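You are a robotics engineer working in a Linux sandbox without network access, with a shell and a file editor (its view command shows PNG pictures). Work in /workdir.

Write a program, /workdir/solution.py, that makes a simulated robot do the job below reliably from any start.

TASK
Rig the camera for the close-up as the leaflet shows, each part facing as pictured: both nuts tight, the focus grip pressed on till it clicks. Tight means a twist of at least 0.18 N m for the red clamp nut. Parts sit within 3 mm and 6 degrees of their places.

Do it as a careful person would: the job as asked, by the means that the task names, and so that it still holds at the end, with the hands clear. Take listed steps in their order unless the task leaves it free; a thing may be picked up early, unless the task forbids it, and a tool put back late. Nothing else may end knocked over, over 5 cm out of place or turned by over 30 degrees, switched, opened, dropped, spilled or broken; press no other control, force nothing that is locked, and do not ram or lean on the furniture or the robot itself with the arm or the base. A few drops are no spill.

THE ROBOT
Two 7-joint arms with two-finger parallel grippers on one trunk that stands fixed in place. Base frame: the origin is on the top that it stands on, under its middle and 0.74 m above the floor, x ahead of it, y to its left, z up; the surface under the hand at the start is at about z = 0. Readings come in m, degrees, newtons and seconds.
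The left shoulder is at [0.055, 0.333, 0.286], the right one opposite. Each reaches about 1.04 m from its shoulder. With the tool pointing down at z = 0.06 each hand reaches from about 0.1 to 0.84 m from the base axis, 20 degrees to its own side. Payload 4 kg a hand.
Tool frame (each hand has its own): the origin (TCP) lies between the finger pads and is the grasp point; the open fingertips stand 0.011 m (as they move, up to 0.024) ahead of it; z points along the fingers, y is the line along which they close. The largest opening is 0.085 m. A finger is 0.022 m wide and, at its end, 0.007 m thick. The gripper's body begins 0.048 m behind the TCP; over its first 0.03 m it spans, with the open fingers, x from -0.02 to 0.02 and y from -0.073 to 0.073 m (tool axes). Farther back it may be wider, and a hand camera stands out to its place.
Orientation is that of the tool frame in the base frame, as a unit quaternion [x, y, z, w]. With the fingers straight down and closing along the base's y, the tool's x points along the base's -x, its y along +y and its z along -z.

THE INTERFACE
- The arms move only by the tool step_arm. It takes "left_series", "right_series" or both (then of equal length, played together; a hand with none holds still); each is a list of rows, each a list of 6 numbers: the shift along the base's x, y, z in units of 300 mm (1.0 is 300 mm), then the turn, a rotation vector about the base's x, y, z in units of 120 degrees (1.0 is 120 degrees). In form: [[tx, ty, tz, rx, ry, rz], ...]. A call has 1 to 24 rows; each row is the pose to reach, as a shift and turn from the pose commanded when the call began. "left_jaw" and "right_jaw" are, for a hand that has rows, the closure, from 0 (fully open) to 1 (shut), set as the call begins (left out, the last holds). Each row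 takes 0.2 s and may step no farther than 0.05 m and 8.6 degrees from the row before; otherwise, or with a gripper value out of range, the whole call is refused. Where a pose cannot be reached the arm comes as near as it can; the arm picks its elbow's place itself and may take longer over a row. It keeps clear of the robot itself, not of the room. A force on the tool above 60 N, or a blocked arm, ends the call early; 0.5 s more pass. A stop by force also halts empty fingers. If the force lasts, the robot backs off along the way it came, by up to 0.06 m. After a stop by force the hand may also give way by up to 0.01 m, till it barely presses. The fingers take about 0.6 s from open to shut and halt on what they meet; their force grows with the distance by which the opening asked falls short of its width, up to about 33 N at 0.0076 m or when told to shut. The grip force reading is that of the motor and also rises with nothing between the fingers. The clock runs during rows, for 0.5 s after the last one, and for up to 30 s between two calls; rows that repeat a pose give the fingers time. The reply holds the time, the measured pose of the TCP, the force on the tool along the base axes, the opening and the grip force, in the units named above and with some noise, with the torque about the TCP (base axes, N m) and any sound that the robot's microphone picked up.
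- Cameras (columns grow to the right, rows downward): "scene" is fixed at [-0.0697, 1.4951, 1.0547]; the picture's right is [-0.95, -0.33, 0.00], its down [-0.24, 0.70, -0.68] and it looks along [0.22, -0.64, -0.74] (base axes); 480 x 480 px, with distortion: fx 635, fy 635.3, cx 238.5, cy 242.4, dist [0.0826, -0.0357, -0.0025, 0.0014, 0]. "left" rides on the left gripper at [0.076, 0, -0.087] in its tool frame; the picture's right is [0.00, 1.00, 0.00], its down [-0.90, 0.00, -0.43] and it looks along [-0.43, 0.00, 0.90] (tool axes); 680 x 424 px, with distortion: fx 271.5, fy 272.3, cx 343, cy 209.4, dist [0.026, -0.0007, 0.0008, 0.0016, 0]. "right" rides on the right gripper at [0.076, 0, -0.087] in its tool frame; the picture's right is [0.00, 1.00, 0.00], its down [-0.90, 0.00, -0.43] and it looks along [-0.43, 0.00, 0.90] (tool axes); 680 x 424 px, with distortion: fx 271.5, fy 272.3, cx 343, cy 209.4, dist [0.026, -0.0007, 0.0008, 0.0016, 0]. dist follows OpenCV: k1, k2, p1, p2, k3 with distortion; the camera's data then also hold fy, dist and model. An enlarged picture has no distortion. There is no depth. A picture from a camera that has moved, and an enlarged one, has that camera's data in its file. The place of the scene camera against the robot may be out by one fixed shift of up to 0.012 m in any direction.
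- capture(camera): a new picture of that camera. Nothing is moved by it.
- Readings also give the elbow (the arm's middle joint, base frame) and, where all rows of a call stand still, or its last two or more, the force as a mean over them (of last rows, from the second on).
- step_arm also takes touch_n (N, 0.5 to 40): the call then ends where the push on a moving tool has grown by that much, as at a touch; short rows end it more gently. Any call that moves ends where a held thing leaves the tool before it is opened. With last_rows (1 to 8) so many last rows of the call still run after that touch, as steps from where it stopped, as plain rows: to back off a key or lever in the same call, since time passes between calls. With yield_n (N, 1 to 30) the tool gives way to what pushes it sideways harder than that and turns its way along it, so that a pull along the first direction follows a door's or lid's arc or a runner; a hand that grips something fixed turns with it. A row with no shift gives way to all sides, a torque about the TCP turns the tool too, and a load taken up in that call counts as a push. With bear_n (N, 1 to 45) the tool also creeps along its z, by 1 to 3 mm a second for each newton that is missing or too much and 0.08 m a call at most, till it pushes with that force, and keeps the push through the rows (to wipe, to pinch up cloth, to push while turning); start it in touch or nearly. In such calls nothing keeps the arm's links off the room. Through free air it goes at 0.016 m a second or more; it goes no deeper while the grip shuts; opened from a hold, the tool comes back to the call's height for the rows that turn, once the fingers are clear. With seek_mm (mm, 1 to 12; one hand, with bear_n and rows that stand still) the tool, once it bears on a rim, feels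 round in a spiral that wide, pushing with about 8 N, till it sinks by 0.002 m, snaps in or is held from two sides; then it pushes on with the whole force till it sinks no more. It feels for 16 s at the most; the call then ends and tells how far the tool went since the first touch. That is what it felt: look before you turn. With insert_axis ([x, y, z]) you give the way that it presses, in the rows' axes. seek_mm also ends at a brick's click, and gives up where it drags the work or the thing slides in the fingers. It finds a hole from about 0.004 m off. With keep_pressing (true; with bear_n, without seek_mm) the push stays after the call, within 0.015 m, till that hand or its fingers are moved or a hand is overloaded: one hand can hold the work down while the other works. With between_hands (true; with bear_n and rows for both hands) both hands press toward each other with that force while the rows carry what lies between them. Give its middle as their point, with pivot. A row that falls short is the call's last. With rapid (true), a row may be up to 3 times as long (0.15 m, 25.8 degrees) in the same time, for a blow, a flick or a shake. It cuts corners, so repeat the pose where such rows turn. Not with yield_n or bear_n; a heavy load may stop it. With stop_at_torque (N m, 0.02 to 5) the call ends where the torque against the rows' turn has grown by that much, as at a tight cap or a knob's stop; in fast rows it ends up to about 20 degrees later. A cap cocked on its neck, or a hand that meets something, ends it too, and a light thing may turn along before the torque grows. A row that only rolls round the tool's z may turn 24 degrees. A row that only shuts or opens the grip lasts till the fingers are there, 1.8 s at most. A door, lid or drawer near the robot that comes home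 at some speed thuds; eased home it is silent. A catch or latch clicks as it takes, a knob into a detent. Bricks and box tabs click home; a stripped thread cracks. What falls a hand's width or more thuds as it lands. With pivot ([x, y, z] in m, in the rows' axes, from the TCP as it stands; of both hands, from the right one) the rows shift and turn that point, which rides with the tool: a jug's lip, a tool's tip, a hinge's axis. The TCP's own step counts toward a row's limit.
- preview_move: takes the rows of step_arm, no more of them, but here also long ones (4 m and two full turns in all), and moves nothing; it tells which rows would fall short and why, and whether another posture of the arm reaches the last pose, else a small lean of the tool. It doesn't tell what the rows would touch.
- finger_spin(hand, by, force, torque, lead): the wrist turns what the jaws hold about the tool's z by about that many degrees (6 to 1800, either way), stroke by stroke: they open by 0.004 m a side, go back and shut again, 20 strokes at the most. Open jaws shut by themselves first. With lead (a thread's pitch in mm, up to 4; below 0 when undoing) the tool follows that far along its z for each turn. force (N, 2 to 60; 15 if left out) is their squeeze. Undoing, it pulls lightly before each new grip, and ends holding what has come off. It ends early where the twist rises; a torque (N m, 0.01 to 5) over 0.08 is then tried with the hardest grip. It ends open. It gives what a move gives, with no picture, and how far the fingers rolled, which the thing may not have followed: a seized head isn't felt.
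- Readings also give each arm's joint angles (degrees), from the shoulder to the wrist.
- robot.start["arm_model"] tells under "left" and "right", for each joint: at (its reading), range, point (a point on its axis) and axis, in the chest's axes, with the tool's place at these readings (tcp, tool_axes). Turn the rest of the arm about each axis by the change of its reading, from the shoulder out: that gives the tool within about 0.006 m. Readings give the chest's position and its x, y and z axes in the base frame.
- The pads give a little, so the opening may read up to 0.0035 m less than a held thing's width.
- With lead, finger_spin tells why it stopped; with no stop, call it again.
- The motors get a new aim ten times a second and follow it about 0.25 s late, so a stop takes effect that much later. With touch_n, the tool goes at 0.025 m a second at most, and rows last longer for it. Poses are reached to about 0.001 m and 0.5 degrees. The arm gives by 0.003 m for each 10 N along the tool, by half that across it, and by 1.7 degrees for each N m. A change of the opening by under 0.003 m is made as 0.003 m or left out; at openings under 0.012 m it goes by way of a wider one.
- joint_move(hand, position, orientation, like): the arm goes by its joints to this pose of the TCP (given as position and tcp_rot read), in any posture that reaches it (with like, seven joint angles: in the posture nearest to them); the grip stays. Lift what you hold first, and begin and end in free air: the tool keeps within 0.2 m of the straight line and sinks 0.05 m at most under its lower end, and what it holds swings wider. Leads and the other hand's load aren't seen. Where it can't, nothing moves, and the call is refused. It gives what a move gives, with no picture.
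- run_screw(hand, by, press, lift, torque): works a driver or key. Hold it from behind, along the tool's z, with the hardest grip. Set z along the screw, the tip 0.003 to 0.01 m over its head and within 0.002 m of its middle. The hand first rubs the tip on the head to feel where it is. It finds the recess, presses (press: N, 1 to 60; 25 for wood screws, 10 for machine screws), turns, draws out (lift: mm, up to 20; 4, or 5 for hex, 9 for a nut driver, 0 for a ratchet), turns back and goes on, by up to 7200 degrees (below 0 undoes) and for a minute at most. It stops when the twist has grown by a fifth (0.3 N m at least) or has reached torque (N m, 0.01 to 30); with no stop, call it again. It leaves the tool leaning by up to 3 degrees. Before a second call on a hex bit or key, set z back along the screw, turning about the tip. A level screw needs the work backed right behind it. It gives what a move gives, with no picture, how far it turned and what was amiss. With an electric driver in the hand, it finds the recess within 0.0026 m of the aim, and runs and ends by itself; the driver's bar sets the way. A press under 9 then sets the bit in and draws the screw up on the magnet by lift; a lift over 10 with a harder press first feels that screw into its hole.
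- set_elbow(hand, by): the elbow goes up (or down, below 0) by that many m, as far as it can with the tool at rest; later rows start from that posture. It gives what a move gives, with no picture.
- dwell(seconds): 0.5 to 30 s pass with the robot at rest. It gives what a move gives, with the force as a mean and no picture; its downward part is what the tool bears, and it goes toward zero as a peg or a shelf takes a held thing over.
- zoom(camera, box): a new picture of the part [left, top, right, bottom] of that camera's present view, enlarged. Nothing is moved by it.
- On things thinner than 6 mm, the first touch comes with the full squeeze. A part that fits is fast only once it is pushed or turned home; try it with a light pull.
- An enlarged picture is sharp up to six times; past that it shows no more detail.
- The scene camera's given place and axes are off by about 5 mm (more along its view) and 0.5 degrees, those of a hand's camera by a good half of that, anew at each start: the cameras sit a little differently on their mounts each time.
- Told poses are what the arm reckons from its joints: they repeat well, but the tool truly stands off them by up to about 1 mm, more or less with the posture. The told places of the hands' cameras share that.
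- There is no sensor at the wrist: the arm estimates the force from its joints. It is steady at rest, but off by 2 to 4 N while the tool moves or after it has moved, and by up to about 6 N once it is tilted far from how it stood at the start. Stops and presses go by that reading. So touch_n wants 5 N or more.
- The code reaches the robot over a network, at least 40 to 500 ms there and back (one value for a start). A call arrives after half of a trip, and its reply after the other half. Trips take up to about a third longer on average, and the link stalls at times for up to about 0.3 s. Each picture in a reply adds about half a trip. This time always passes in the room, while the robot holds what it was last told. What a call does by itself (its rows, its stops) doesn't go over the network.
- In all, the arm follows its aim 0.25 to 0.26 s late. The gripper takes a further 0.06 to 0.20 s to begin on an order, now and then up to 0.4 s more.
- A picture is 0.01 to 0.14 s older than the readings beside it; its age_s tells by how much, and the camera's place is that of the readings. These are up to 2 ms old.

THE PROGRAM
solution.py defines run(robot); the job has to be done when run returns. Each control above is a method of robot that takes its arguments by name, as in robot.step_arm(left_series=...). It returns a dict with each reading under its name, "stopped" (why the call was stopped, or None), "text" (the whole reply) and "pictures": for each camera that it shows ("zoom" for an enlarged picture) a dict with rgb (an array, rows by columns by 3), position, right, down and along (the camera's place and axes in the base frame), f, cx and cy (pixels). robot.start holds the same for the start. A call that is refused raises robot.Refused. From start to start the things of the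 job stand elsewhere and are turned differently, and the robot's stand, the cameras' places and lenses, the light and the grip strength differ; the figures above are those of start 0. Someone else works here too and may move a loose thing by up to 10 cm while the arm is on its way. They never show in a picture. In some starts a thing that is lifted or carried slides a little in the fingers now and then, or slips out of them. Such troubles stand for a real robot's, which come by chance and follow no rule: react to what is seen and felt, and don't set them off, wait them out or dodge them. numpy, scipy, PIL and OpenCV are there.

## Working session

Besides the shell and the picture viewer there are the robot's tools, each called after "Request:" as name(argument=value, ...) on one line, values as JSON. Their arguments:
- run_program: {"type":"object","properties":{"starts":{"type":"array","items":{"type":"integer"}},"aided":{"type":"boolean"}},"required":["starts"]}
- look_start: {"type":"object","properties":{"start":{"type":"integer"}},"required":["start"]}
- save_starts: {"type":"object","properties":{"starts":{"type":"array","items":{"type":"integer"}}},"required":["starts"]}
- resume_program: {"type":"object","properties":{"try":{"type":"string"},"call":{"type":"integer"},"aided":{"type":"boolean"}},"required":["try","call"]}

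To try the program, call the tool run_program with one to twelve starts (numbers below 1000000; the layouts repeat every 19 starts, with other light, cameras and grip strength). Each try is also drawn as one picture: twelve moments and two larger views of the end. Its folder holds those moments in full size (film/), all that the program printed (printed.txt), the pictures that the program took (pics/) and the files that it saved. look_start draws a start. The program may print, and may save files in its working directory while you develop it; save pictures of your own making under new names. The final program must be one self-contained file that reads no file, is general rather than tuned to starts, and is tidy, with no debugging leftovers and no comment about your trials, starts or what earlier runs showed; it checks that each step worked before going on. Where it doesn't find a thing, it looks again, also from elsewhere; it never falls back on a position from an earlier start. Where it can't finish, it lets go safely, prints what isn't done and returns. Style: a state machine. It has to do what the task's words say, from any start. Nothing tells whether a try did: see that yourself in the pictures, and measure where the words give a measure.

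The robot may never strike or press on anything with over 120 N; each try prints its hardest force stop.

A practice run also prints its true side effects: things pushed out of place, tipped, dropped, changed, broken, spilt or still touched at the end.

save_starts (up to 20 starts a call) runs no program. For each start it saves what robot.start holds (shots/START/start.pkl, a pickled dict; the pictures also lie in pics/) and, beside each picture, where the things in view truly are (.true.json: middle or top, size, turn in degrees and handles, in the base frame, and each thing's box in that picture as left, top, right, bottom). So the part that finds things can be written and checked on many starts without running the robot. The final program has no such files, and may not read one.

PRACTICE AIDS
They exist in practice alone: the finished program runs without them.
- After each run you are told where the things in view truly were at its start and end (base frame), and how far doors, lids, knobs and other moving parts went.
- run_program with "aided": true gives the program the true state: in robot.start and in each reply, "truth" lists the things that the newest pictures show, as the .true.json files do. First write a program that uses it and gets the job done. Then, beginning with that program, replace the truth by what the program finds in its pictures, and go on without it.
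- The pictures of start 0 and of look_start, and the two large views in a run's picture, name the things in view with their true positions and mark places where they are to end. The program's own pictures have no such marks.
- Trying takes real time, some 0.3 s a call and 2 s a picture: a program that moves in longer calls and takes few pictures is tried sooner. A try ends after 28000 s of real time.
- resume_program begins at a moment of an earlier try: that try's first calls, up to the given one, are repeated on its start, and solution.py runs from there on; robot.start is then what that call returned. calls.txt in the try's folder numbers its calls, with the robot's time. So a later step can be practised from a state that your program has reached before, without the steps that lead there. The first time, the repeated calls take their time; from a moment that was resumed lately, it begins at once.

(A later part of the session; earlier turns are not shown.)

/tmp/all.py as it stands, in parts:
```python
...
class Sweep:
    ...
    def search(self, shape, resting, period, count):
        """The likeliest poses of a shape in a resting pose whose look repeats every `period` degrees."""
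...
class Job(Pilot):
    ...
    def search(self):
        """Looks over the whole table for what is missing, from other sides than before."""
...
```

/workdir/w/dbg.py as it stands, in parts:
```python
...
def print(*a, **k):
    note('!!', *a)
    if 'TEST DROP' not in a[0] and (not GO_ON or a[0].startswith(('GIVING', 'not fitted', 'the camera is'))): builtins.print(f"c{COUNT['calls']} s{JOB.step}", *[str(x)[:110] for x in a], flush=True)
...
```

```bash
cd /workdir; cat w/src/50_arm.py | sed -n 1,245p
```

```text
# ---------------------------------------------------------------- the arms

UPPER_ARM, FOREARM, WRIST = 0.4208, 0.3143, 0.3095
FULL_OPENING = 0.0853
STRAIGHT_DOWN = np.diag([-1.0, 1.0, -1.0, 1.0])
TOUCHED = 'it touched something'


class Setback(Exception):
    """A step did not work out; the state machine decides what to try next."""


def fingertip(width):
    """How far the fingertips stand ahead of the TCP at an opening."""
    return math.sqrt(0.0571 ** 2 - (width / 2 - 0.005) ** 2) - 0.032


@lru_cache(maxsize=None)
def gripper_shape(millimetres, extra=0.0):
    """Fingers, links and palm at an opening; extra (mm) widens them for hiding parts of a picture."""
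    inner, tip = millimetres / 2, fingertip(millimetres * MM) / MM
    solids = [box(both(20 + extra), both(40), (-100, -47), DARK)]
    for side in (-1, 1):
        def slab(half, corners):
            return (*(np.array([(x, side * y, z) for y, z in corners]) for x in both(half + extra)), DARK)
        near, far, end = inner - extra / 2, inner + 7.3 + extra, tip + 2 * extra
        solids += [slab(11, [(near, end), (far, end), (far, tip - 38), (near, tip - 38)]),
                   slab(9, [(inner + 7, tip - 9), (far + 2, tip - 9), (far + 3, tip - 38), (inner + 7, tip - 38)]),
                   slab(19.5, [(inner + 1, end - 38), (inner + 13, end - 34), (inner + 32 + extra, end - 46),
                               (72 + extra, -90), (8, -100)])]
    return Shape(solids)


WRIST_SKIN = Shape([drum(2, (0, 0), 40, (-310, -90), DARK), box((-53, -30), both(20), (-128, -78), DARK),
                    box((38, 96), both(20), (-112, -68), DARK), box((35, 92), both(47), (-180, -130), DARK)]).skin(0.02)


@lru_cache(maxsize=None)
def hand_skin(millimetres, spacing):
    """Surface points of the whole hand: the pads first, then the rest."""
    points = gripper_shape(millimetres).skin(spacing)
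    pads = points[:, 2] > fingertip(millimetres * MM) - 0.034
    rest = points[~pads]
    rest = rest[np.unique(np.round(rest / 0.009), axis=0, return_index=True)[1]]
    return points[pads], np.vstack([rest, WRIST_SKIN])


def tool_pose(position, yaw, lean=(0.0, 0.0)):
    """The tool pointing down at a yaw, then leaning about its own x and y (degrees)."""
    return pose(*position, yaw) @ STRAIGHT_DOWN @ turn([lean[0], lean[1], 0], 1)


def yaw_and_lean(tool):
    """The inverse of tool_pose for the orientation."""
    up = -tool[2, :3]
    axis = np.cross(up, UP)
    lean = unit(axis) * math.degrees(math.atan2(np.linalg.norm(axis), up[2]))
    return yaw_of(tool @ turn(-lean, 1) @ STRAIGHT_DOWN), lean[:2]


class Arm:
    """One arm with its gripper and hand camera."""

    def __init__(self, link, side):
        self.link, self.side, self.sign = link, side, 1 if side == 'left' else -1
        self.shoulder = np.array(link.reply['chest position']) if 'chest position' in link.reply else UP * 0.2856
        base = link.robot.start['arm_model'][side]['point']
        self.shoulder = self.shoulder + [base[0][0], base[0][1], base[1][2]]
        self.lens = link.robot.start['pictures'][side]
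        self.told_mount = inverse(self.tool) @ frame_of(self.lens)
        self.correction = np.eye(4)
        self.calibrated, self.casts = False, []
        self.aim, self.samples = self.tool, 1

    def reading(self, name):
        return self.link.reply[f'{self.side}_{name}']

    @property
    def tool(self):
        frame = shift(self.reading('position'))
        frame[:3, :3] = Rotation.from_quat(self.reading('tcp_rot')).as_matrix()
        return frame

    @property
    def width(self):
        return self.reading('grip_width')

    @property
    def mount(self):
        return self.told_mount @ self.correction

    def posture(self, tool):
        """Joint angles and elbow with the elbow up, or None where the pose is out of reach."""
        wrist = tool[:3, 3] - WRIST * tool[:3, 2] - self.shoulder
        cosine = (wrist @ wrist - UPPER_ARM ** 2 - FOREARM ** 2) / (2 * UPPER_ARM * FOREARM)
        if not -0.8 < cosine < 0.975:
            return None
        bend, bearing = math.acos(cosine), math.atan2(wrist[1], wrist[0])
        lift = (math.atan2(math.hypot(*wrist[:2]), wrist[2])
                - math.atan2(FOREARM * math.sin(bend), UPPER_ARM + FOREARM * cosine))
        out, aside = (np.array([math.cos(a), math.sin(a), 0]) for a in (bearing, bearing + math.pi / 2))
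        forearm = out * math.sin(lift + bend) + UP * math.cos(lift + bend)
        under = out * math.cos(lift + bend) - UP * math.sin(lift + bend)
        hand = np.array([under, aside, forearm]) @ tool[:3, :3]
        joints = np.degrees([-self.sign * bearing, lift, 0, bend, self.sign * math.atan2(hand[1, 2], hand[0, 2]),
                             math.acos(np.clip(hand[2, 2], -1, 1)), self.sign * math.atan2(-hand[2, 1], hand[2, 0])])
        if not 12 < joints[5] < 113 or abs(joints[0]) > 150 or abs(joints[4]) > 100:
            return None
        return joints, self.shoulder + UPPER_ARM * (out * math.sin(lift) + UP * math.cos(lift))

    def links(self, tool):
        """Points along the upper arm, forearm and hand, or None where the pose is out of reach."""
        posture = self.posture(tool)
        if posture is None:
            return None
        joints = [self.shoulder, posture[1], tool[:3, 3] - WRIST * tool[:3, 2], tool[:3, 3]]
        return np.vstack([np.linspace(a, b, 6) for a, b in zip(joints, joints[1:])])

    def polar(self, tool):
        """Radius and bearing from the shoulder, height, yaw and the two leans."""
        offset, (yaw, lean) = tool[:2, 3] - self.shoulder[:2], yaw_and_lean(tool)
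        return np.r_[np.hypot(*offset), math.degrees(math.atan2(offset[1], offset[0])), tool[2, 3], yaw, lean]

    def at_polar(self, radius, bearing, height, yaw, *lean):
        place = apply(pose(*self.shoulder[:2], 0, bearing), (radius, 0, height))
        return tool_pose(place, yaw, lean or (0, 0))

    def swing(self, start, goal, bulge=0.0, pace=1.0):
        """Poses on an arc round the shoulder; the hand rolls the way that keeps its last joint within range."""
        first, last = self.polar(start), self.polar(goal)
        postures = [self.posture(at) for at in (start, goal)]
        rolls = [posture[0][6] if posture else self.sign * wrap(at[1] + 180 - at[3])
                 for posture, at in zip(postures, (first, last))]
        present = self.reading('joint angles')[6]
        if abs(wrap(present - rolls[0])) < 90:
            rolls[0] = present - wrap(present - rolls[0])
        yaw = first[3] + last[1] - first[1] - self.sign * (rolls[1] - rolls[0])
        last[3] = yaw + wrap(last[3] - yaw)
        step = last - first
        length = np.linalg.norm([abs(step[0]) + 3.2 * abs(bulge), step[2],
                                 math.radians(step[1]) * (max(first[0], last[0]) + max(bulge, 0))])
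        count = int(max(length / 0.044, np.linalg.norm(step[3:]) / 7.5) / pace) + 1
        return [self.at_polar(*(first + step * t + [bulge * math.sin(math.pi * t), 0, 0, 0, 0, 0]))
                for t in np.arange(1, count + 1) / count]

    def play(self, poses, width=None, **options):
        """Runs through the poses, one a row; gives why it stopped early, or None."""
        if width is not None:
            options[f'{self.side}_jaw'] = float(np.clip(1 - width / FULL_OPENING, 0, 1))
        for first in range(0, len(poses), 20):
            way = [self.aim] + poses[first:first + 20]
            steps = [difference(self.aim, goal) for goal in way[1:]]
            rows = [np.r_[step[:3] / 0.3, np.degrees(step[3:]) / 120].tolist() for step in steps]
            reply = self.link.call('step_arm', **{f'{self.side}_series': rows}, **options)
            distance, angle = apart(self.tool, way[-1])
            if "row's line" in (reply['stopped'] or ''):
                passed = [self.aim] + [at for ends in zip(way, way[1:]) for at in between(*ends, 0.5 * MM)]
                self.aim = min(passed, key=lambda at: np.linalg.norm(at[:3, 3] - self.reading('position')))
                return TOUCHED
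            if reply['stopped'] or 'out of reach' in reply['text']:
                self.forget_aim()
                if reply['stopped'] or distance > 6 * MM or angle > 4:
                    return reply['stopped'] or 'its pose is out of reach'
            elif np.linalg.norm(self.reading('wrist_force')) > 12:
                self.aim = way[-1]
            elif distance > 4 * MM or angle > 2:
                self.forget_aim()
            else:
                self.samples += 1
                self.aim = nudged(way[-1], difference(way[-1], self.tool) * max(1 / self.samples, 0.15))
        return None

    def forget_aim(self):
        """Rows count from the commanded pose; after a stop the measured pose is all that is known of it."""
        self.aim, self.samples = self.tool, 1

    def set_width(self, width):
        return self.play([self.aim], width)

    def raise_elbow(self):
        posture = self.posture(self.tool)
        sag = posture[1][2] - self.reading('elbow')[2] if posture else 0.0
        if sag > 0.07:
            self.link.call('set_elbow', hand=self.side, by=float(sag))

    def is_twisted(self):
        """Whether the shoulder or the wrist has drifted far out of the posture that plans are made for."""
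        posture, joints = self.posture(self.tool), self.reading('joint angles')
        return abs(joints[2]) > 80 or joints[5] < 0 or bool(posture) and abs(joints[0] - posture[0][0]) > 70

    def untwist(self, tool):
        self.link.call('joint_move', hand=self.side, position=tool[:3, 3].tolist(), like=self.posture(tool)[0].tolist(),
                       orientation=Rotation.from_matrix(tool[:3, :3]).as_quat().tolist())
        self.forget_aim()

    def look(self, points=None, margin=0.0):
        """A picture enlarged on the given points, or of the whole view; its colour cast is that of all so far."""
        size = np.array(self.lens['rgb'].shape[1::-1])
        low, high = np.zeros(2), size
        if points is not None:
            wide = View(self.lens['rgb'], self.tool @ self.mount, self.lens['f'], self.lens['cx'], self.lens['cy'])
            pixels = np.clip(wide.project(points), 0, size)
            pad = margin * wide.f / np.linalg.norm(points.mean(0) - wide.eye) + 4
            low, high = np.maximum(pixels.min(0) - pad, 0), np.minimum(pixels.max(0) + pad, size)
            half = size / 2 * np.clip(((high - low) / size).max(), 0.2, 1)
            middle = np.clip((low + high) / 2, half, size - half)
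            low, high = middle - half, middle + half
        picture = self.link.call('zoom', camera=self.side, box=[int(round(v)) for v in (*low, *high)])['pictures']['zoom']
        tool = frame_of(picture) @ inverse(self.told_mount)
        view = View(picture['rgb'], tool @ self.mount, picture['f'], picture['cx'], picture['cy'],
                    [(gripper_shape(round(self.width / MM), 1.5), tool)], tool)
        self.casts.append(unit(view.grey))
        view.grey = np.median(self.casts, 0) * np.linalg.norm(view.grey)
        return view


def between(start, goal, pace):
    """Evenly spaced poses on the straight way to the goal."""
    step = difference(start, goal)
    count = max(1, math.ceil(max(np.linalg.norm(step[:3]) / pace, math.degrees(np.linalg.norm(step[3:])) / 7)))
    return [nudged(start, step * (i + 1) / count) for i in range(count)]


def frame_of(picture):
    frame = shift(picture['position'])
    frame[:3, :3] = Rotation.from_matrix(np.c_[picture['right'], picture['down'], picture['along']]).as_matrix()
    return frame


class Link:
    """The robot, its latest reply and the sounds that it has heard."""

    def __init__(self, robot):
        self.robot, self.reply, self.heard = robot, robot.start, ''

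    def call(self, name, **arguments):
        try:
            reply = getattr(self.robot, name)(**arguments)
        except self.robot.Refused as refusal:
            raise Setback(f'{name} was refused: {refusal}') from None
        self.reply = {**self.reply, **reply}
        self.heard += reply['text'].partition('heard:')[2].partition('\n')[0]
        return reply
```

```bash
cd /workdir; python3 - <<'E'
import glob,re,numpy as np
bars=[];hosts=[]
for f in sorted(glob.glob('runs/02[5-7]_start*/notes.txt')):
    step=None
    for l in open(f):
        m=re.search(r'== t=\d+ step (\d+)',l)
        if m: step=int(m.group(1))
        m=re.search(r' bar ([\d.]+) ([\d.]+) \(([\d.]+) ([\d.]+)\)',l)
        if m: bars.append((f[5:16],step,*map(float,m.groups())))
        m=re.search(r' host ([\d.]+) (.*)',l)
        if m: hosts.append((f[5:16],step,float(m.group(1)),m.group(2)))
print(len(bars))
for s in (15,16,17):
    b=np.array([x[2:] for x in bars if x[1]==s]); print(s,len(b),'level pct',np.percentile(b[:,0],[0,5,25,50]).round(2))
for x in bars:
    if x[2]<0.66 or x[5]>1.5: print(x)
for s in range(8,19):
    h=np.array([x[2] for x in hosts if x[1]==s]); 
    if len(h): print(s,len(h),np.sort(h)[:5].round(2),np.median(h).round(2))
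E
grep -h -A8 "step 1[67] " runs/026_start6[2-4]/notes.txt | grep "inserted\|==" | head -20
```

```text
96
15 32 level pct [0.74 0.75 0.79 0.82]
16 29 level pct [0.68 0.73 0.74 0.76]
17 35 level pct [0.13 0.15 0.57 0.77]
('025_start51', 17, 0.506, 0.85, 0.0009, 3.899)
('025_start60', 17, 0.629, 0.756, 0.0011, 0.695)
('026_start72', 17, 0.127, 0.162, 0.0014, 9.574)
('027_start74', 17, 0.182, 0.215, 0.0017, 4.423)
('027_start74', 17, 0.196, 0.214, 0.0003, 3.516)
('027_start74', 17, 0.157, 0.167, 0.0002, 4.387)
('027_start74', 17, 0.163, 0.229, 0.0015, 11.986)
('027_start74', 17, 0.139, 0.204, 0.0004, 7.135)
('027_start74', 17, 0.158, 0.254, 0.002, 9.458)
('027_start74', 17, 0.257, 0.287, 0.0003, 4.082)
8 53 [0. 0. 0. 0. 0.] 0.66
9 42 [0.71 0.8  0.82 0.83 0.84] 0.87
10 33 [0.71 0.76 0.78 0.78 0.79] 0.84
12 30 [0.83 0.84 0.87 0.87 0.88] 0.92
13 31 [0.82 0.82 0.85 0.86 0.86] 0.88
14 36 [0.8  0.8  0.81 0.81 0.84] 0.87
15 35 [0.74 0.75 0.76 0.77 0.78] 0.82
16 29 [0.7  0.7  0.71 0.71 0.76] 0.78
17 35 [0.11 0.11 0.12 0.13 0.15] 0.77
18 32 [0.79 0.79 0.8  0.8  0.8 ] 0.89
  c490 v161 == t=1305 step 16 floodlight left l12/12 tilt 0/0 w54 open 72/62 cost 0.9 
  c514 v170 == t=1347 step 17 monitor left l12/12 tilt 0/0 w68 open 85/76 cost 1.2 
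  c612 v199 == t=1606 step 16 floodlight left l0/0 tilt 0/0 w54 open 72/62 cost 0.2 
  c636 v208 == t=1648 step 17 monitor left l0/0 tilt 0/0 w22 open 40/30 cost 0.0 
  c511 v167 == t=1317 step 16 floodlight left l0/0 tilt 0/0 w54 open 72/62 cost 0.0 
  c535 v176 == t=1396 step 16 floodlight left l0/0 tilt 0/0 w54 open 72/62 cost 0.0 
  c560 v185 == t=1465 step 17 monitor left l12/12 tilt 0/0 w68 open 85/76 cost 0.8 
```

```bash
cd /workdir; python3 - <<'E'
import glob,re,numpy as np
# all insertions for steps 15-17 in real runs: attempts, stopped, offsets
for f in sorted(glob.glob('runs/02[2-7]_start*/notes.txt')):
    step=None; hd=''
    for l in open(f):
        m=re.search(r'== t=\d+ step (\d+) (.*)',l)
        if m: step=int(m.group(1)); hd=m.group(2)
        if step in (15,16,17) and 'STAGE' not in hd and ('inserted' in l) and ('inserted 0 None' not in l): print(f[5:16],hd[:50],l.strip()[:130])
E
grep -n "step 1[67]" -A14 runs/027_start74/notes.txt | cut -c1-170 | head -60
```

```text
025_start51 monitor left l12/12 tilt 0/0 w22 open 40/30 cost 0 c797 v272 inserted 0 it touched something [-0.1 -0. 4.8 -1.2 4.7 3.7] [-1.0, -2.3, 0.2]
025_start51 monitor left l12/12 tilt 0/0 w22 open 40/30 cost 0 c804 v274 inserted 1 None [-0.3 -0.3 -0.2 2.4 -1.4 -1.7] [-0.4, -1.7, -0.7]
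025_start53 microphone left l0/0 tilt 0/0 w24 open 42/32 cost  c649 v214 inserted 0 it touched something [ 0.3 0.3 10.2 -3.6 -3.2 1.6] [0.3, -0.1, 1.3]
025_start53 microphone left l0/0 tilt 0/0 w24 open 42/32 cost  c654 v215 inserted 1 it touched something [ 0.5 -0.6 10.2 1.9 0.6 0.6] [0.1, -1.4, 1.7]
025_start53 microphone left l0/0 tilt 0/0 w24 open 42/32 cost  c659 v216 inserted 2 it touched something [ 0.4 0. 10.4 1. 0.6 0.4] [1.0, -0.7, -1.3]
025_start53 microphone left l0/0 tilt 0/0 w24 open 42/32 cost  c664 v217 inserted 3 None [ 0.1 0.2 -0.1 1.4 -1.2 -0. ] [1.1, 0.5, -0.3]
192:  c428 v153 == t=1139 step 16 floodlight right l0/0 tilt 0/0 w54 open 72/62 cost 0.8 
193-  c432 v155 inspect [e0.89 c0.92 x2.0 s0.80] [e0.94 c0.97 x1.0 s0.83] (0.0010 1.760) [ 597.4 -248. 0.1] 0.0064
194-  c435 v155 gripped None 0.0540 38.900 [-0.5 0.5 -0. 1.5 -2.4 -2.6]
195-  c436 v156 in hand [e0.96 c0.98 x1.0 s0.86] [ 0.5 0.2 -0.4] [-0. -0.2 -0. ]
196-  c439 v157 load [e0.94 c0.90 x1.0 s0.79] 1.781 [ 0.2 0.1 -0.2] [-0. 0.6 0.1]
197-  c440 v158 sled 0.839 [-0.5 1. 0. -0.1 -1.2 -7.2]
198-  c443 v159 load [e0.94 c0.90 x1.0 s0.80] 1.785 [-0. -0.1 -0. ] [ 0. -0.1 -0. ]
199-  c443 v159 sled 0.818 [-0. -0. -0. -0. 0. 0.4]
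200-  c443 v159 host 0.816 [ 0. 0. -0. -0.4 0.1 -1.4]
201-  c445 v159 inserted 0 None [ 0.4 0.2 0.2 -3.6 0.7 2. ] [-0.3, -0.4, 2.2]
202-  c446 v160 load [e0.94 c0.85 x1.0 s0.77] 1.715 [-0. -0. -0.] [ 0. -0. -0.]
203-  c446 v160 settle 0.0882
204-  c446 v160 bar 0.741 0.750 (0.0002 0.244)
205-  c451 v162 sled 0.774 [ 0.4 -0.2 0.1 0. -1.1 2.5]
206-  c451 v162 appraise [e0.90 c0.96 x2.0 s0.84] [-0.4 -0. 0.4] [e0.90 c0.96 x2.0 s0.84] [-0.4 -0. 0.4] 0.550
207:  c453 v162 == t=1190 step 17 monitor left l0/0 tilt 0/0 w22 open 40/30 cost 0.0 
208-  c459 v164 inspect [e0.93 c0.97 x2.0 s0.87] [e0.88 c0.99 x1.0 s0.80] (0.0010 1.607) [ 398.5 -240.9 0.2] 0.0142
209-  c462 v164 gripped None 0.0220 38.700 [-0. -0.2 0.1 4. -1.2 1.6]
210-  c463 v165 in hand [e0.97 c0.99 x1.0 s0.87] [ 0.2 -0.1 -0.1] [-0.1 -0.3 0.3]
211-  c467 v166 load [e0.94 c0.87 x1.0 s0.77] 1.711 [ 0.4 -0. -0.4] [-0.1 0.9 -0.1]
212-  c468 v167 sled 0.799 [ 0.3 -1. -0.2 -0.1 1. 5.3]
213-  c471 v168 load [e0.93 c0.88 x1.0 s0.77] 1.696 [-0. -0.1 0.1] [-0. 0. 0.]
214-  c471 v168 sled 0.798 [ 0.1 -0.2 -0.1 -0. 0.5 -0.3]
215-  c471 v168 host 0.845 [-0. 0. -0. -0.2 0.3 0.3]
216-  c473 v168 inserted 0 None [-0.3 -0.2 1.1 7. 0.8 -3.3] [-2.9, 2.6, 3.1]
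217-  c474 v169 load [e0.96 c0.76 x1.0 s0.72] 1.586 [-0. 0. 0.] [-0. 0. 0.]
218-  c474 v169 settle 1.119
219-  c474 v169 bar 0.182 0.215 (0.0017 4.423)
220-  c477 v170 sled 0.488 [-0.3 -0. -0.1 0.6 -0.2 0.2]
221-  c477 v170 appraise [e0.27 c0.81 x1.0 s0.22] [-0.5 0.5 -2.9] [e0.44 c0.88 x1.0 s0.37] [-0.1 1.5 -9.6] 4.531
--
225:  c484 v173 == t=1248 step 17 monitor left l13/0 tilt 13/0 w22 open 40/30 cost 0.1 
226-  c488 v175 inspect [e0.95 c0.98 x2.0 s0.89] [e0.95 c0.99 x1.0 s0.86] (0.0002 0.324) [305.1 88.7 118.1] 13.115
227-  c491 v175 gripped None 0.0220 39.200 [ 0.1 0.6 0.3 -4.4 0.7 -2.2]
228-  c492 v176 in hand [e0.94 c0.98 x1.0 s0.84] [-0.2 -0.3 -0. ] [ 0.2 -0.4 -0.2]
229-  c495 v177 load [e0.96 c0.98 x1.0 s0.86] 1.716 [-0.2 -0. 6.8] [-0. -0.1 0. ]
230-  c496 v178 sled 0.557 [-0.2 -0.1 -0.1 0.2 0.1 -1.7]
231-  c499 v179 load [e0.95 c0.98 x1.0 s0.85] 1.821 [ 0.1 0. -0.1] [-0. 0. -0.]
232-  c499 v179 sled 0.385 [-0.4 0.2 0.1 -0.5 -0.1 -2.6]
233-  c499 v179 !! align: the sled is not where it was
234-  c502 v180 load [e0.97 c0.98 x1.0 s0.87] 1.900 [-0.1 0. -0.1] [-0. 0. 0.1]
235-  c505 v181 load [e0.95 c0.99 x1.0 s0.86] 1.863 [-0.1 -0.1 0.1] [ 0. -0. -0.]
236-  c507 v181 inserted 0 None [-0.1 -0.3 0.7 1. 1.1 -3.5] [-0.9, 1.2, 2.2]
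237:  c509 v181 == t=1309 step 17 monitor left l0/0 tilt 0/0 w68 open 85/76 cost 0.6 
238-  c514 v183 inspect [e0.94 c0.98 x2.0 s0.88] [e0.98 c0.97 x1.0 s0.87] (0.0005 0.557) [ 398.2 -241.3 0.4] 0.0306
239-  c517 v183 gripped None 0.0680 38.200 [ 0. -0.1 0.3 -5. 0.7 2.7]
240-  c518 v184 in hand [e0.98 c0.98 x1.0 s0.88] [-0.5 -0.2 -0.1] [ 0.1 -0.6 -0.2]
241-  c522 v185 load [e0.98 c0.97 x1.0 s0.88] 1.930 [-0.1 -0.1 -0.1] [-0. -0.3 -0. ]
242-  c523 v186 sled 0.655 [-0. 0.1 0.1 -0.3 -0.8 1.9]
243-  c526 v187 load [e0.98 c0.97 x1.0 s0.87] 1.927 [ 0.1 -0. -0.1] [-0. -0. 0.]
244-  c526 v187 sled 0.672 [ 0.1 0.3 0. 0. -0.3 -0.8]
245-  c526 v187 host 0.113 [-0. 0.1 0. -0.7 -0.1 -0.4]
246-  c528 v187 inserted 0 None [-0.2 0.1 0.4 1.4 -0.9 -2.1] [-0.4, 0.7, -0.8]
247-  c529 v188 load [e0.97 c0.97 x1.0 s0.87] 1.925 [ 0.1 -0.1 0.1] [ 0. 0.1 -0. ]
248-  c529 v188 settle -0.116
249-  c529 v188 bar 0.196 0.214 (0.0003 3.516)
250-  c530 v188 HEARD release heard: thud
251-  c532 v189 sled 0.722 [-0.1 -0.5 -0.1 -0.2 -0.2 0.6]
--
261:  c555 v198 == t=1477 step 17 monitor right l29/30 tilt 91/90 w68 open 85/85 cost 6.7 STAGE
```

```bash
cd /workdir; cp -r w/src w/src_v7; cat w/t_case.py; sed -n 1,40p w/t_plan.py; grep -n "==\|!!\|HEARD" runs/027_start80/notes.txt | cut -c1-150 | sed -n 8,50p; echo; grep -n "==\|!!\|HEARD" runs/027_start84/notes.txt | cut -c1-150 | sed -n 6,60p
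```

```text
exec(open('/workdir/w/fake.py').read())
def show(j,part):
    t=time.time(); keep=part.frame; seq=[]
    for rep in range(4):
        m=j.planner.plan(part,*j.seat())
        if not m: seq.append('NONE'); break
        seq.append(f"{m.arm.side[0]}{180-tilt_of(part.frame@m.grasp.tool):.0f}/{180-tilt_of(m.goal@m.grasp.tool):.0f} w{m.grasp.width*1e3:.0f} c{m.cost:.1f}")
        if m.host: break
        part.put(m.goal)
    part.put(keep); print('   ',' > '.join(seq),f'{time.time()-t:.0f}s',flush=True)
if __name__=='__main__':
  for run,n,kind in (('025_start56',293,'diffuser'),('025_start59',113,'cartridge'),('025_start59',119,'cartridge'),('025_start57',176,'cartridge'),('025_start51',283,'diffuser')):
    j=job(run,n) ; 
    if not j.bench.all_of(kind):
        j=job(run,n); j.bench.refresh(views(run,n-3+(3 if n==113 and 0 else 0),n-2,n-1),j.v.tool[:3,3]*[1,1,0],True)
    if not j.bench.all_of(kind): print(run,'none'); continue
    part=j.part=j.bench.all_of(kind)[0]; j.planner.awkward={kind} if kind=='diffuser' else set(); j.step=[s[0] for s in LEAFLET].index(kind)
    print(run,n,part.centre*1e3,tilt_of(part.frame),part.frame[:3,2]); show(j,part)
    if kind=='cartridge': part.put(upended(kind,part.frame)); show(j,part)
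    if run.endswith('51'):
        part.put(raised(part.frame,6.3*MM-part.centre[2])); show(j,part)
exec(open('/workdir/w/t_map.py').read().split("if __name__")[0])
class Rob:
    def __init__(s,n): s.start=pickle.load(open(f'/workdir/shots/{n}/start.pkl','rb'))
def park(arm,y):
    az=100 if arm.side=='left' else math.degrees(math.asin(np.clip((y-0.62+0.33)/0.27,-0.87,0.77)))
    return arm.at_polar(0.3 if arm.side=='left' else .27,az,.36,az+180)
def setpose(arm,t):
    arm.link.reply={**arm.link.reply,arm.side+'_position':t[:3,3],arm.side+'_tcp_rot':Rotation.from_matrix(t[:3,:3]).as_quat(),arm.side+'_joint angles':(arm.posture(t) or [np.zeros(7)])[0]}; arm.aim=t
for s in map(int,sys.argv[1:]):
    b=bench(s); link=Link(Rob(s)); arms=[Arm(link,'left'),Arm(link,'right')]
    for a in arms: setpose(a,park(a,b.sled.frame[1,3]))
    P=Planner(b,arms); out=[]; t0=time.time(); last=arms[0]
    for kind,hk,at in LEAFLET:
        for rep in range(4):
            parts=[t for t in b.all_of(kind) if t.host is None]
            if not parts: out.append(f'{kind}:MISSING'); break
            host=b.all_of(hk)[0]; seat=shift(np.array(at)*MM)
            ms=[m for m in (P.plan(p,host,seat) for p in parts) if m]
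            if not ms: ms=[m for m in (P.clearing(p,host,seat) for p in parts) if m]
            if not ms:
                out.append(f'{kind}:NOPLAN({len(P.fittings(parts[0],host,seat))})'); parts[0].put(host.frame@seat,host); break
            m=min(ms,key=lambda m:m.cost); fl=''
            if m.arm is not last:
                if not P.route(last,last.aim,P.rests[last],.085,b.solids()): fl+=' NOPARK'
                setpose(last,P.rests[last]); last=m.arm
            tool=m.part.frame@m.grasp.tool
            if not P.route(m.arm,m.arm.aim,raised(tool,BACK_OFF,m.entry.way),m.entry.opening,b.solids()): fl+=' NOROUTE1'
            setpose(m.arm,raised(raised(tool,m.entry.straight),BACK_OFF,m.entry.way))
            hov=raised(m.goal@m.grasp.tool,m.exit.straight+KINDS[kind].drop*MM)
            if not P.route(m.arm,m.arm.aim,hov,m.grasp.width,b.solids(m.part),(m.part.shape,inverse(m.grasp.tool))): fl+=' NOROUTE2'
            setpose(m.arm,raised(m.goal@m.grasp.tool,BACK_OFF,m.exit.way))
            if m.cost>.9 or fl or not m.host: out.append(f"{m.part.kind}:{m.arm.side[0]}{'' if m.host else ' STAGE'} l{180-tilt_of(m.part.frame@m.grasp.tool):.0f} w{m.grasp.width*1e3:.0f} c{m.cost:.1f} q{m.arm.posture(tool)[0][6]:.0f}{fl}")
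            m.part.put(m.goal,m.host)
            if m.host: break
    print(s,f'{time.time()-t0:.0f}s',' | '.join(out),flush=True)
45:  c139 v53 == t=319 step 2 clamp left l0/0 tilt 0/0 w24 open 42/32 cost 0.4 
72:  c192 v71 == t=441 step 3 clamp right l0/0 tilt 0/0 w24 open 42/32 cost 0.9 
86:  c214 v79 == t=493 step 4 nut right l0/0 tilt 0/0 w29 open 47/37 cost 0.8 
90:  c223 v81 !! carry: TEST DROP of the nut
93:  c243 v87 == t=583 step 4 nut right l0/0 tilt 0/0 w29 open 47/37 cost 0.8 
97:  c254 v90 !! carry: the right arm stopped: stopped in row 5 (right hand): the held thing left the tool; the commanded pose is now the measured one
100:  c269 v96 !! no hand can take the nut [250.5 228.7 9.1] 180.000
102:  c276 v99 !! no hand can take the nut [250.9 227.8 9.1] 179.995
104:  c283 v102 !! no hand can take the nut [250.9 227.8 9.2] 179.996
108:  c296 v105 !! no hand can take the nut [230.6 194.2 9.1] 180.000
110:  c307 v108 !! no hand can take the nut [230.6 193.6 9.2] 179.994
112:  c314 v111 !! no hand can take the nut [230.5 193.5 9.2] 179.991
116:  c327 v114 == t=966 step 4 nut right l45/45 tilt 180/90 w29 open 47/47 cost 7.3 STAGE
119:  c335 v116 !! grasp: the fingers did not close on the nut
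120:  c337 v116 == t=1009 step 4 nut right l45/45 tilt 180/90 w29 open 47/47 cost 9.3 STAGE
122:  c341 v118 !! inspect: the nut is not where it was
124:  c348 v121 !! no hand can take the nut [245.8 257.7 9.1] 180.000
126:  c357 v124 !! no hand can take the nut [246.4 257. 9.3] 179.995
128:  c364 v127 !! no hand can take the nut [246.4 257. 9.1] 179.994
132:  c379 v130 !! no hand can take the nut [215.3 276.5 9.1] 180.000
134:  c388 v133 !! no hand can take the nut [215.5 276.4 9.1] 179.994
136:  c395 v136 !! no hand can take the nut [215.4 276.3 9. ] 179.993
140:  c406 v139 == t=1383 step 4 nut right l30/60 tilt 180/90 w29 open 47/47 cost 8.4 STAGE
147:  c427 v144 == t=1444 step 4 nut right l30/60 tilt 90/0 w29 open 47/47 cost 7.1 STAGE
154:  c454 v149 == t=1526 step 4 nut left l0/0 tilt 0/0 w29 open 47/37 cost 0.1 
174:  c495 v158 !! no hand can take the nut [42.3 61.4 9.1] 180.000
176:  c503 v161 !! no hand can take the nut [42.2 60. 9.2] 179.997
178:  c510 v164 !! no hand can take the nut [42. 60. 9.2] 179.991
182:  c528 v167 == t=1951 step 5 camera left l12/12 tilt 0/0 w58 open 76/76 cost 3.2 STAGE
189:  c549 v172 == t=2010 step 5 nut right l60/30 tilt 180/90 w29 open 41/47 cost 9.3 STAGE
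193:  c560 v175 !! grasp: the right arm stopped: its pose is out of reach
194:  c561 v175 !! recover: the right arm stopped: its pose is out of reach
195:  c562 v175 !! recover: the right arm stopped: its pose is out of reach
196:  c563 v175 !! recover: the right arm stopped: its pose is out of reach
197:  c564 v175 !! recover: the right arm stopped: its pose is out of reach
198:  c565 v175 !! recover: the right arm stopped: its pose is out of reach
199:  c566 v175 !! recover: the right arm stopped: its pose is out of reach
200:  c567 v175 !! recover: the right arm stopped: its pose is out of reach
201:  c568 v175 !! recover: the right arm stopped: its pose is out of reach
202:  c569 v175 !! recover: the right arm stopped: its pose is out of reach
203:  c570 v175 !! recover: the right arm stopped: its pose is out of reach
204:  c571 v175 !! recover: the right arm stopped: its pose is out of reach
205:  c571 v175 !! not fitted: nut, grip, camera, lens

39:  c123 v46 !! carry: TEST DROP of the clamp
42:  c136 v52 == t=323 step 2 clamp left l0/0 tilt 0/0 w24 open 42/32 cost 0.7 
57:  c173 v66 == t=406 step 3 clamp right l0/0 tilt 0/0 w24 open 42/32 cost 0.9 
71:  c195 v74 == t=456 step 4 nut right l24/24 tilt 0/0 w29 open 47/47 cost 4.5 STAGE
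78:  c213 v78 == t=519 step 4 nut left l0/0 tilt 0/0 w29 open 47/37 cost 0.3 
98:  c253 v86 == t=797 step 5 nut right l0/0 tilt 0/0 w29 open 47/37 cost 0.9 
102:  c263 v88 HEARD carry heard: thud
103:  c264 v88 !! carry: TEST DROP of the nut
106:  c279 v94 !! no hand can take the nut [267.4 224.6 9.1] 180.000
108:  c286 v97 !! no hand can take the nut [267.2 223.7 9.3] 179.995
110:  c293 v100 !! no hand can take the nut [267.2 223.9 9.4] 179.998
115:  c315 v106 !! no hand can take the nut [257.1 207.2 9.1] 180.000
117:  c322 v109 !! no hand can take the nut [257. 206.5 9.2] 179.993
119:  c329 v112 !! no hand can take the nut [257.1 206.7 9.2] 179.988
123:  c342 v115 !! no hand can take the nut [238.8 176.2 9.1] 180.000
125:  c353 v118 !! no hand can take the nut [238.5 175.4 9.3] 179.996
127:  c360 v121 !! no hand can take the nut [238.5 175.6 9.2] 179.990
131:  c373 v124 == t=1354 step 5 nut right l45/45 tilt 180/90 w29 open 47/47 cost 7.4 STAGE
136:  c387 v128 !! align: the right arm stopped: its pose is out of reach
140:  c402 v130 == t=1453 step 5 nut left l45/45 tilt 180/90 w29 open 47/47 cost 9.1 STAGE
147:  c425 v135 == t=1528 step 5 nut left l45/45 tilt 90/0 w29 open 47/47 cost 6.4 STAGE
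151:  c438 v138 !! carry: the left arm stopped: its pose is out of reach
152:  c441 v138 !! recover: the left arm stopped: its pose is out of reach
156:  c457 v140 == t=1606 step 5 nut right l46/45 tilt 91/0 w29 open 47/47 cost 8.0 STAGE
161:  c472 v144 !! carry: the right arm stopped: its pose is out of reach
165:  c483 v146 == t=1661 step 5 nut right l46/45 tilt 91/0 w29 open 47/47 cost 8.0 STAGE
167:  c487 v148 == t=1673 step 5 nut right l0/0 tilt 0/0 w29 open 47/37 cost 1.9 
189:  c536 v160 == t=1978 step 6 grip right l12/12 tilt 0/0 w31 open 49/49 cost 4.4 STAGE
196:  c553 v164 == t=2009 step 6 grip right l0/0 tilt 0/0 w31 open 49/39 cost 0.8 
200:  c563 v166 HEARD carry heard: thud
201:  c564 v166 !! carry: TEST DROP of the grip
203:  c571 v169 !! no hand can take the grip [253.4 176.9 10.2] 180.000
205:  c580 v172 !! no hand can take the grip [253.1 176.3 12.8] 178.869
207:  c587 v175 !! no hand can take the grip [253.1 176.5 12.8] 178.871
211:  c599 v178 !! no hand can take the grip [248.4 174.8 10.2] 180.000
213:  c610 v181 !! no hand can take the grip [248.1 173.8 12.4] 178.893
215:  c617 v184 !! no hand can take the grip [248.2 173.8 12.6] 178.891
219:  c629 v187 !! no hand can take the grip [244.7 174.6 10.2] 180.000
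221:  c638 v190 !! no hand can take the grip [244.5 174. 12.7] 178.891
223:  c645 v193 !! no hand can take the grip [244.5 174.2 12.6] 178.894
227:  c657 v196 !! no hand can take the grip [239.7 174.8 10.2] 180.000
229:  c669 v199 == t=2611 step 6 grip right l46/45 tilt 179/90 w31 open 36/49 cost 12.0 STAGE
231:  c675 v201 !! no hand can take the grip [239.8 175. 12.7] 179.150
233:  c687 v204 == t=2707 step 6 grip right l46/45 tilt 179/90 w31 open 36/49 cost 12.0 STAGE
235:  c693 v206 !! no hand can take the grip [240. 175.1 12.7] 179.146
239:  c703 v209 == t=2778 step 6 grip right l45/45 tilt 180/90 w31 open 43/49 cost 9.1 STAGE
246:  c726 v214 == t=2871 step 6 grip left l0/0 tilt 90/90 w31 open 49/49 cost 3.9 STAGE
253:  c746 v219 == t=2910 step 6 grip left l0/0 tilt 90/90 w31 open 49/49 cost 3.9 STAGE
255:  c750 v221 == t=2934 step 6 grip left l3/0 tilt 93/90 w31 open 49/49 cost 3.9 STAGE
262:  c768 v226 == t=2985 step 6 grip left l0/0 tilt 90/90 w31 open 49/49 cost 3.9 STAGE
269:  c786 v231 == t=3034 step 6 grip left l0/0 tilt 90/90 w31 open 49/49 cost 3.9 STAGE
276:  c804 v236 == t=3083 step 6 grip left l0/0 tilt 90/90 w31 open 49/49 cost 3.9 STAGE
283:  c822 v241 == t=3135 step 6 grip left l0/0 tilt 90/90 w31 open 49/49 cost 3.9 STAGE
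290:  c840 v246 == t=3184 step 6 grip left l0/0 tilt 90/90 w31 open 49/49 cost 3.9 STAGE
297:  c858 v251 == t=3234 step 6 grip left l0/0 tilt 90/90 w31 open 49/49 cost 3.9 STAGE
```

```bash
cd /workdir; sed -n 1,272p w/src/40_bench.py
```

```text
# ---------------------------------------------------------------- what stands on the table

@dataclass(eq=False)
class Thing:
    """A recognised thing; `local` is its pose in its host's frame, or in the base frame if it has no host."""
    kind: str
    local: np.ndarray
    host: 'Thing' = None

    @property
    def shape(self):
        return SHAPES[self.kind]

    @property
    def frame(self):
        return self.host.frame @ self.local if self.host else self.local

    @property
    def centre(self):
        return apply(self.frame, self.shape.middle)

    def put(self, frame, host=None):
        self.host, self.local = host, inverse(host.frame) @ frame if host else frame


def nearest_gap(points, solids, limit):
    """The least distance of the points from the (shape, pose) pairs, up to a limit."""
    low, high = points.min(0), points.max(0)
    for shape, frame in solids:
        corners = apply(frame, shape.corners)
        if (corners.min(0) - limit < high).all() and (corners.max(0) + limit > low).all():
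            local = (points - frame[:3, 3]) @ frame[:3, :3]
            local = local[((local > shape.low - max(limit, 0)) & (local < shape.high + max(limit, 0))).all(1)]
            if len(local):
                limit = min(limit, shape.distance(local).min())
    return limit


def table_slack(kind):
    """The lens may lie in its cradle, and a rod in its rack or beside it."""
    return ON_TABLE + slack(0, 0, {'lens': 3, 'rod': 1}.get(kind, 0), 0, 0, 0)


def likeliest(matches):
    """Of the (verdict, pose) pairs that score about best, the one with the most evidence; earlier ones win ties."""
    top = max((verdict.score for verdict, _ in matches), default=0.0)
    best = Verdict(evidence=-math.inf), None
    for verdict, frame in matches:
        if verdict.score >= 0.8 * top and verdict.evidence > best[0].evidence + 0.02 * abs(verdict.evidence):
            best = verdict, frame
    return best


def hops(frame):
    """Poses near a fitted one, from which a fit that has caught on the wrong one of two close edges comes free."""
    return ([raised(frame, height * MM) for height in (-12, -6, 6, 12)] + [frame @ pose(x * MM) for x in both(4)]
            + [frame @ turn((0, 1, 0), angle) for angle in both(6)])


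def foot_first(part, frame, views):
    """A block's pose with its foot where it was taken to be, unless the chamfers show at the other end.

    A card that stands on end has not left its rack or its slot, so its foot is down.
    """
    ends = frame, upended(part.kind, frame)
    if part.kind in CARDS and min(map(tilt_of, ends)) < 30:
        return min(ends, key=tilt_of)
    same, other = sorted(ends, key=lambda at: -at[:3, 2] @ part.frame[:3, 2])
    marks = [chamfer_strength(part.shape, at, views) for at in (same, other)]
    note('chamfers', *marks)
    return other if marks[1] > max(2 * marks[0], 0.3) and part.kind != 'clamp' else same


class Bench:
    """The recognised things, the fixed obstacles and a map of where the table is bare."""

    def __init__(self, shoulders):
        self.things = []
        self.robot = [(SHAPES['trunk'], np.eye(4))] + [(SHAPES['column'], pose(*at[:2])) for at in shoulders]
        self.stands = []
        self.cells, self.bare = np.zeros((0, 3)), np.zeros(0, bool)
        self.clutter = None
        self.rejected = []
        self.fallen = set()

    def all_of(self, kind):
        return [thing for thing in self.things if thing.kind == kind]

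    @property
    def sled(self):
        return self.all_of('sled')[0]

    def family(self, thing):
        """The thing and all that is mounted on it."""
        return [thing] + [member for child in self.things if child.host is thing for member in self.family(child)]

    def top_of(self, thing, *without):
        return max(apply(member.frame, member.shape.corners)[:, 2].max()
                   for member in self.family(thing) if member not in without)

    def pieces(self, thing):
        return [(member.shape, inverse(thing.frame) @ member.frame) for member in self.family(thing)]

    def solids(self, *without):
        return [(thing.shape, thing.frame) for thing in self.things if thing not in without] + self.robot + self.stands

    def missing(self, kind):
        return max(sum(step[0] == kind for step in LEAFLET), 1) - len(self.all_of(kind))

    def lacks_parts(self):
        return any(self.missing(kind) for kind, _, _ in LEAFLET)

    def is_possible(self, kind, frame, others):
        """Whether a thing at this pose would lie outside all others, and is no look-alike seen through before."""
        shape = SHAPES[kind]
        core = apply(frame, (shape.probe[::4] + shape.middle) / 2)
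        inside = sum(other.distance(apply(inverse(at), core)) < 0 for other, at in others)
        doubts = sum(name == kind and apart(frame, at)[0] < 0.015 for name, at in self.rejected)
        return np.mean(inside > 0) <= 0.12 and doubts < 2

    def restings(self, kind):
        """How a kind may be lying: as it was laid ready, or on any of its faces once one has fallen."""
        traits, poses = KINDS[kind], []
        if kind in self.fallen:
            poses = [lying(kind, spin) for spin in traits.falls]
            poses += [lying(kind, STANDING)] if kind == 'rod' else []
        return [pose(z=traits.rest * MM)] + poses

    def matches(self, kind, frame, views, reach, others):
        """Fits a kind near a pose: a rod also slid along, others turned end for end."""
        shape, starts = SHAPES[kind], [frame]
        if kind == 'rod':
            starts += [frame @ pose(x * MM) for x in (-9, 9, -18, 18, -27, 27, -36, 36)]
        elif KINDS[kind].holds and (KINDS[kind].period == 360 or tilt_of(frame) > 30):
            starts.append(swivelled(frame, apply(frame, shape.middle), UP, 180))
        frames = [fit(alone(shape), start, views, reach, table_slack(kind), others) for start in starts]
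        return [(judge(shape, at, views, others), at) for at in frames]

    def guesses(self, kind, sweep, restings, others, count):
        """The likeliest rough poses of a kind in a sweep, for the ways of lying that are given."""
        found = []
        for resting in restings:
            period = KINDS[kind].period if tilt_of(resting) < 1 or tilt_of(resting) > 179 else 360
            found += sweep.search(SHAPES[kind], resting, period or 1, 14 if len(restings) == 1 else 3)
        poses = [at for _, at in sorted(found, key=lambda match: -match[0])[:300]]
        return list(islice((at for at in poses if self.is_possible(kind, at, others)), count))

    def locate(self, kind, sweep, known=None):
        """The verdict on the likeliest level pose of a kind in a sweep, and that pose; `known` is to be found again."""
        others, restings = self.solids(known), self.restings(kind)
        found = self.matches(kind, known.frame, sweep.views, 8 * MM, others) if known else []
        for resting in restings:
            for guess in self.guesses(kind, sweep, [resting], others, 2 if known or len(restings) > 1 else 4):
                found += [match for match in self.matches(kind, guess, sweep.views, 5 * MM, others)
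                          if self.is_possible(kind, match[1], others)]
        return likeliest(found)

    def locate_askew(self, kind, sweep, best, known=None):
        """The (verdict, pose) pair so far, or a clearly better one in which the part leans or lies on something."""
        def rated(starts, reach):
            frames = [fit(alone(shape), start, sweep.views, reach, ASKEW, others) for start in starts if start is not None]
            frames = [upended(kind, at) if kind in BLOCKS and tilt_of(at) > 120 else at for at in frames]
            return [(judge(shape, at, sweep.views, others), at) for at in frames]

        shape, others = SHAPES[kind], self.solids(known)
        floors = np.arange(0, self.top_of(self.sled), STOREY)
        if known:
            floors = [max(apply(known.frame, shape.vertices)[:, 2].min() - STOREY / 2, 0)]
        level = [best[1]] + [at for resting in self.restings(kind) for at in self.guesses(kind, sweep, [resting], others, 1)]
        for floor in floors:
            starts = self.guesses(kind, sweep, [raised(at, floor) for at in leanings(kind)], others, 12)
            found, level = rated(starts + level, 8 * MM), []
            found += rated(hops(likeliest(found)[1]), 4 * MM) if found else []
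            rival = likeliest([(verdict, at) for verdict, at in found
                               if apply(at, shape.vertices)[:, 2].min() > -3 * MM and self.is_possible(kind, at, others)])
            if rival[0].edges > best[0].edges + 0.07 and rival[0].edges * rival[0].score > best[0].edges * best[0].score:
                best = rival
            if best[0].edges > 0.6 and best[0].score > KINDS[kind].proof:
                break
        return best

    def recognise(self, kind, sweep, strictness=1.0, askew=False):
        """Adds as many things of a kind as are missing and can be made out in the sweep."""
        while self.missing(kind) > 0:
            verdict, frame = self.locate(kind, sweep)
            if askew:
                verdict, frame = self.locate_askew(kind, sweep, (verdict, frame))
            if verdict.score < KINDS[kind].proof * strictness or askew and verdict.edges < 0.5:
                return
            self.things.append(Thing(kind, frame))

    def refresh(self, views, place, knocked):
        """Follows or forgets the loose things near a place that have shifted, and looks there for all that is missing."""
        sweep = Sweep(views, place - 0.18, place + 0.18, 0.16)
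        for thing in [thing for thing in self.things[1:] if not thing.host and np.abs(thing.centre - place)[:2].max() < 0.18]:
            others, proof = self.solids(thing), KINDS[thing.kind].proof
            frame = fit(alone(thing.shape), thing.frame, views, 4 * MM, table_slack(thing.kind), others)
            verdict = judge(thing.shape, frame, views, others)
            if verdict.extent > 1 and verdict.edges < 0.55:
                rival, frame = self.locate(thing.kind, sweep, thing)
                if rival.score > max(proof, verdict.score + 0.1):
                    thing.put(frame)
                elif verdict.score < 0.6 * proof and KINDS[thing.kind].holds:
                    self.things.remove(thing)
                    self.fallen |= {thing.kind} if knocked else set()
        for kind in KINDS:
            self.recognise(kind, sweep, askew=kind in self.fallen)

    def recognise_all(self, views, strictness=1.0):
        """Looks for everything that is missing, large things first, and again for racks that their parts half hide."""
        y = self.sled.frame[1, 3]
        sweep = Sweep(views, (-0.04, y - 0.46), (0.7, y + 0.42), 0.16)
        for kind in (*KINDS, 'rod rack', 'card rack'):
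            if self.missing(kind) > 0 and kind in CARDS and self.all_of('card rack'):
                middle = self.all_of('card rack')[0].frame[:2, 3]
                self.recognise(kind, Sweep(views, middle - 0.08, middle + 0.08), strictness)
            if self.missing(kind) > 0:
                self.recognise(kind, sweep, strictness)
            if kind == 'rod rack' and not self.stands:
                self.place_leaflets(views)
        return sweep

    def place_leaflets(self, views):
        """The leaflet leans behind the racks; the place to its right belongs to another job's leaflet."""
        guesses = [pose(*(rack.frame[:2, 3] + offset)) for kind, offset in
                   (('card rack', (0.035, 0.26)), ('rod rack', (0.045, 0))) for rack in self.all_of(kind)]
        guesses.append(pose(*(self.sled.frame[:2, 3] + (0.15, 0))))
        freedom = ON_TABLE * [1, 1, 1, 1, 1, 0.05]
        frames = [fit(alone(SHAPES['leaflet']), guess, views, 0.012, freedom, self.solids()) for guess in guesses]
        frame = max(frames, key=lambda at: judge(SHAPES['leaflet'], at, views, self.solids()).edges)
        self.stands = [(SHAPES['leaflet stand'], frame @ pose(y=y)) for y in (0, -0.68)]

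    def map_table(self, sweep):
        """Marks where the table is bare but for the parts, and where something low stands that is no part of the kit."""
        shares = []
        for layer in (0, 3):
            plain_sum, total = 0, 0
            for image, weight, view in sweep.flattened(layer):
                colours = cv2.blur(image / view.grey, (3, 3))
                value, spread = colours.max(2), np.ptp(colours, axis=2)
                plain_sum += weight * ((spread < 0.11 * value) & (value > 0.55) & (value < 1.42))
                total += weight
            shares.append((plain_sum / (total + 1e-6), total))
        step = (slice(sweep.pad, -sweep.pad, 3),) * 2
        self.cells = np.dstack([sweep.grid[step], np.full(sweep.grid[step].shape[:2], 0.01)]).reshape(-1, 3)
        self.bare = ((shares[0][0] > 0.5) & (shares[0][1] > 0.3))[step].ravel()
        foreign = ((shares[1][0] < 0.12) & (shares[1][1] > 0.6))[step].ravel()
        for shape, frame in self.solids():
            foreign &= shape.distance(apply(inverse(frame), self.cells)) > 0.016
        for thing in self.things:
            if KINDS[thing.kind].holds and not KINDS[thing.kind].rest:
                self.bare |= thing.shape.distance(apply(inverse(thing.frame), self.cells)) < 0.02
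        self.clutter = cKDTree(np.vstack([self.cells[foreign], -UP]))

    def occupy(self, shape, frame):
        """Notes that something stands where the shape would lie at this pose."""
        self.bare &= shape.distance(apply(inverse(frame), self.cells)) > 0.02

    def free_spots(self, part):
        """The roomiest places on bare table near the sled, and a search tree of the places that are taken."""
        taken = ~self.bare | (np.abs(self.cells[:, 1] - self.sled.centre[1]) > 0.39)
        for shape, frame in self.solids(part):
            taken |= shape.distance(apply(inverse(frame), self.cells)) < 0.004
        tree = cKDTree(self.cells[taken, :2])
        room = tree.query(self.cells[:, :2])[0] * (self.cells[:, 0] > 0.05) * (self.cells[:, 0] < 0.5)
        spots = []
        while room.max() > 0.025 and len(spots) < 16:
            spots.append(self.cells[room.argmax(), :2])
            room[np.linalg.norm(self.cells[:, :2] - spots[-1], axis=1) < 0.06] = 0
        return spots, tree
```

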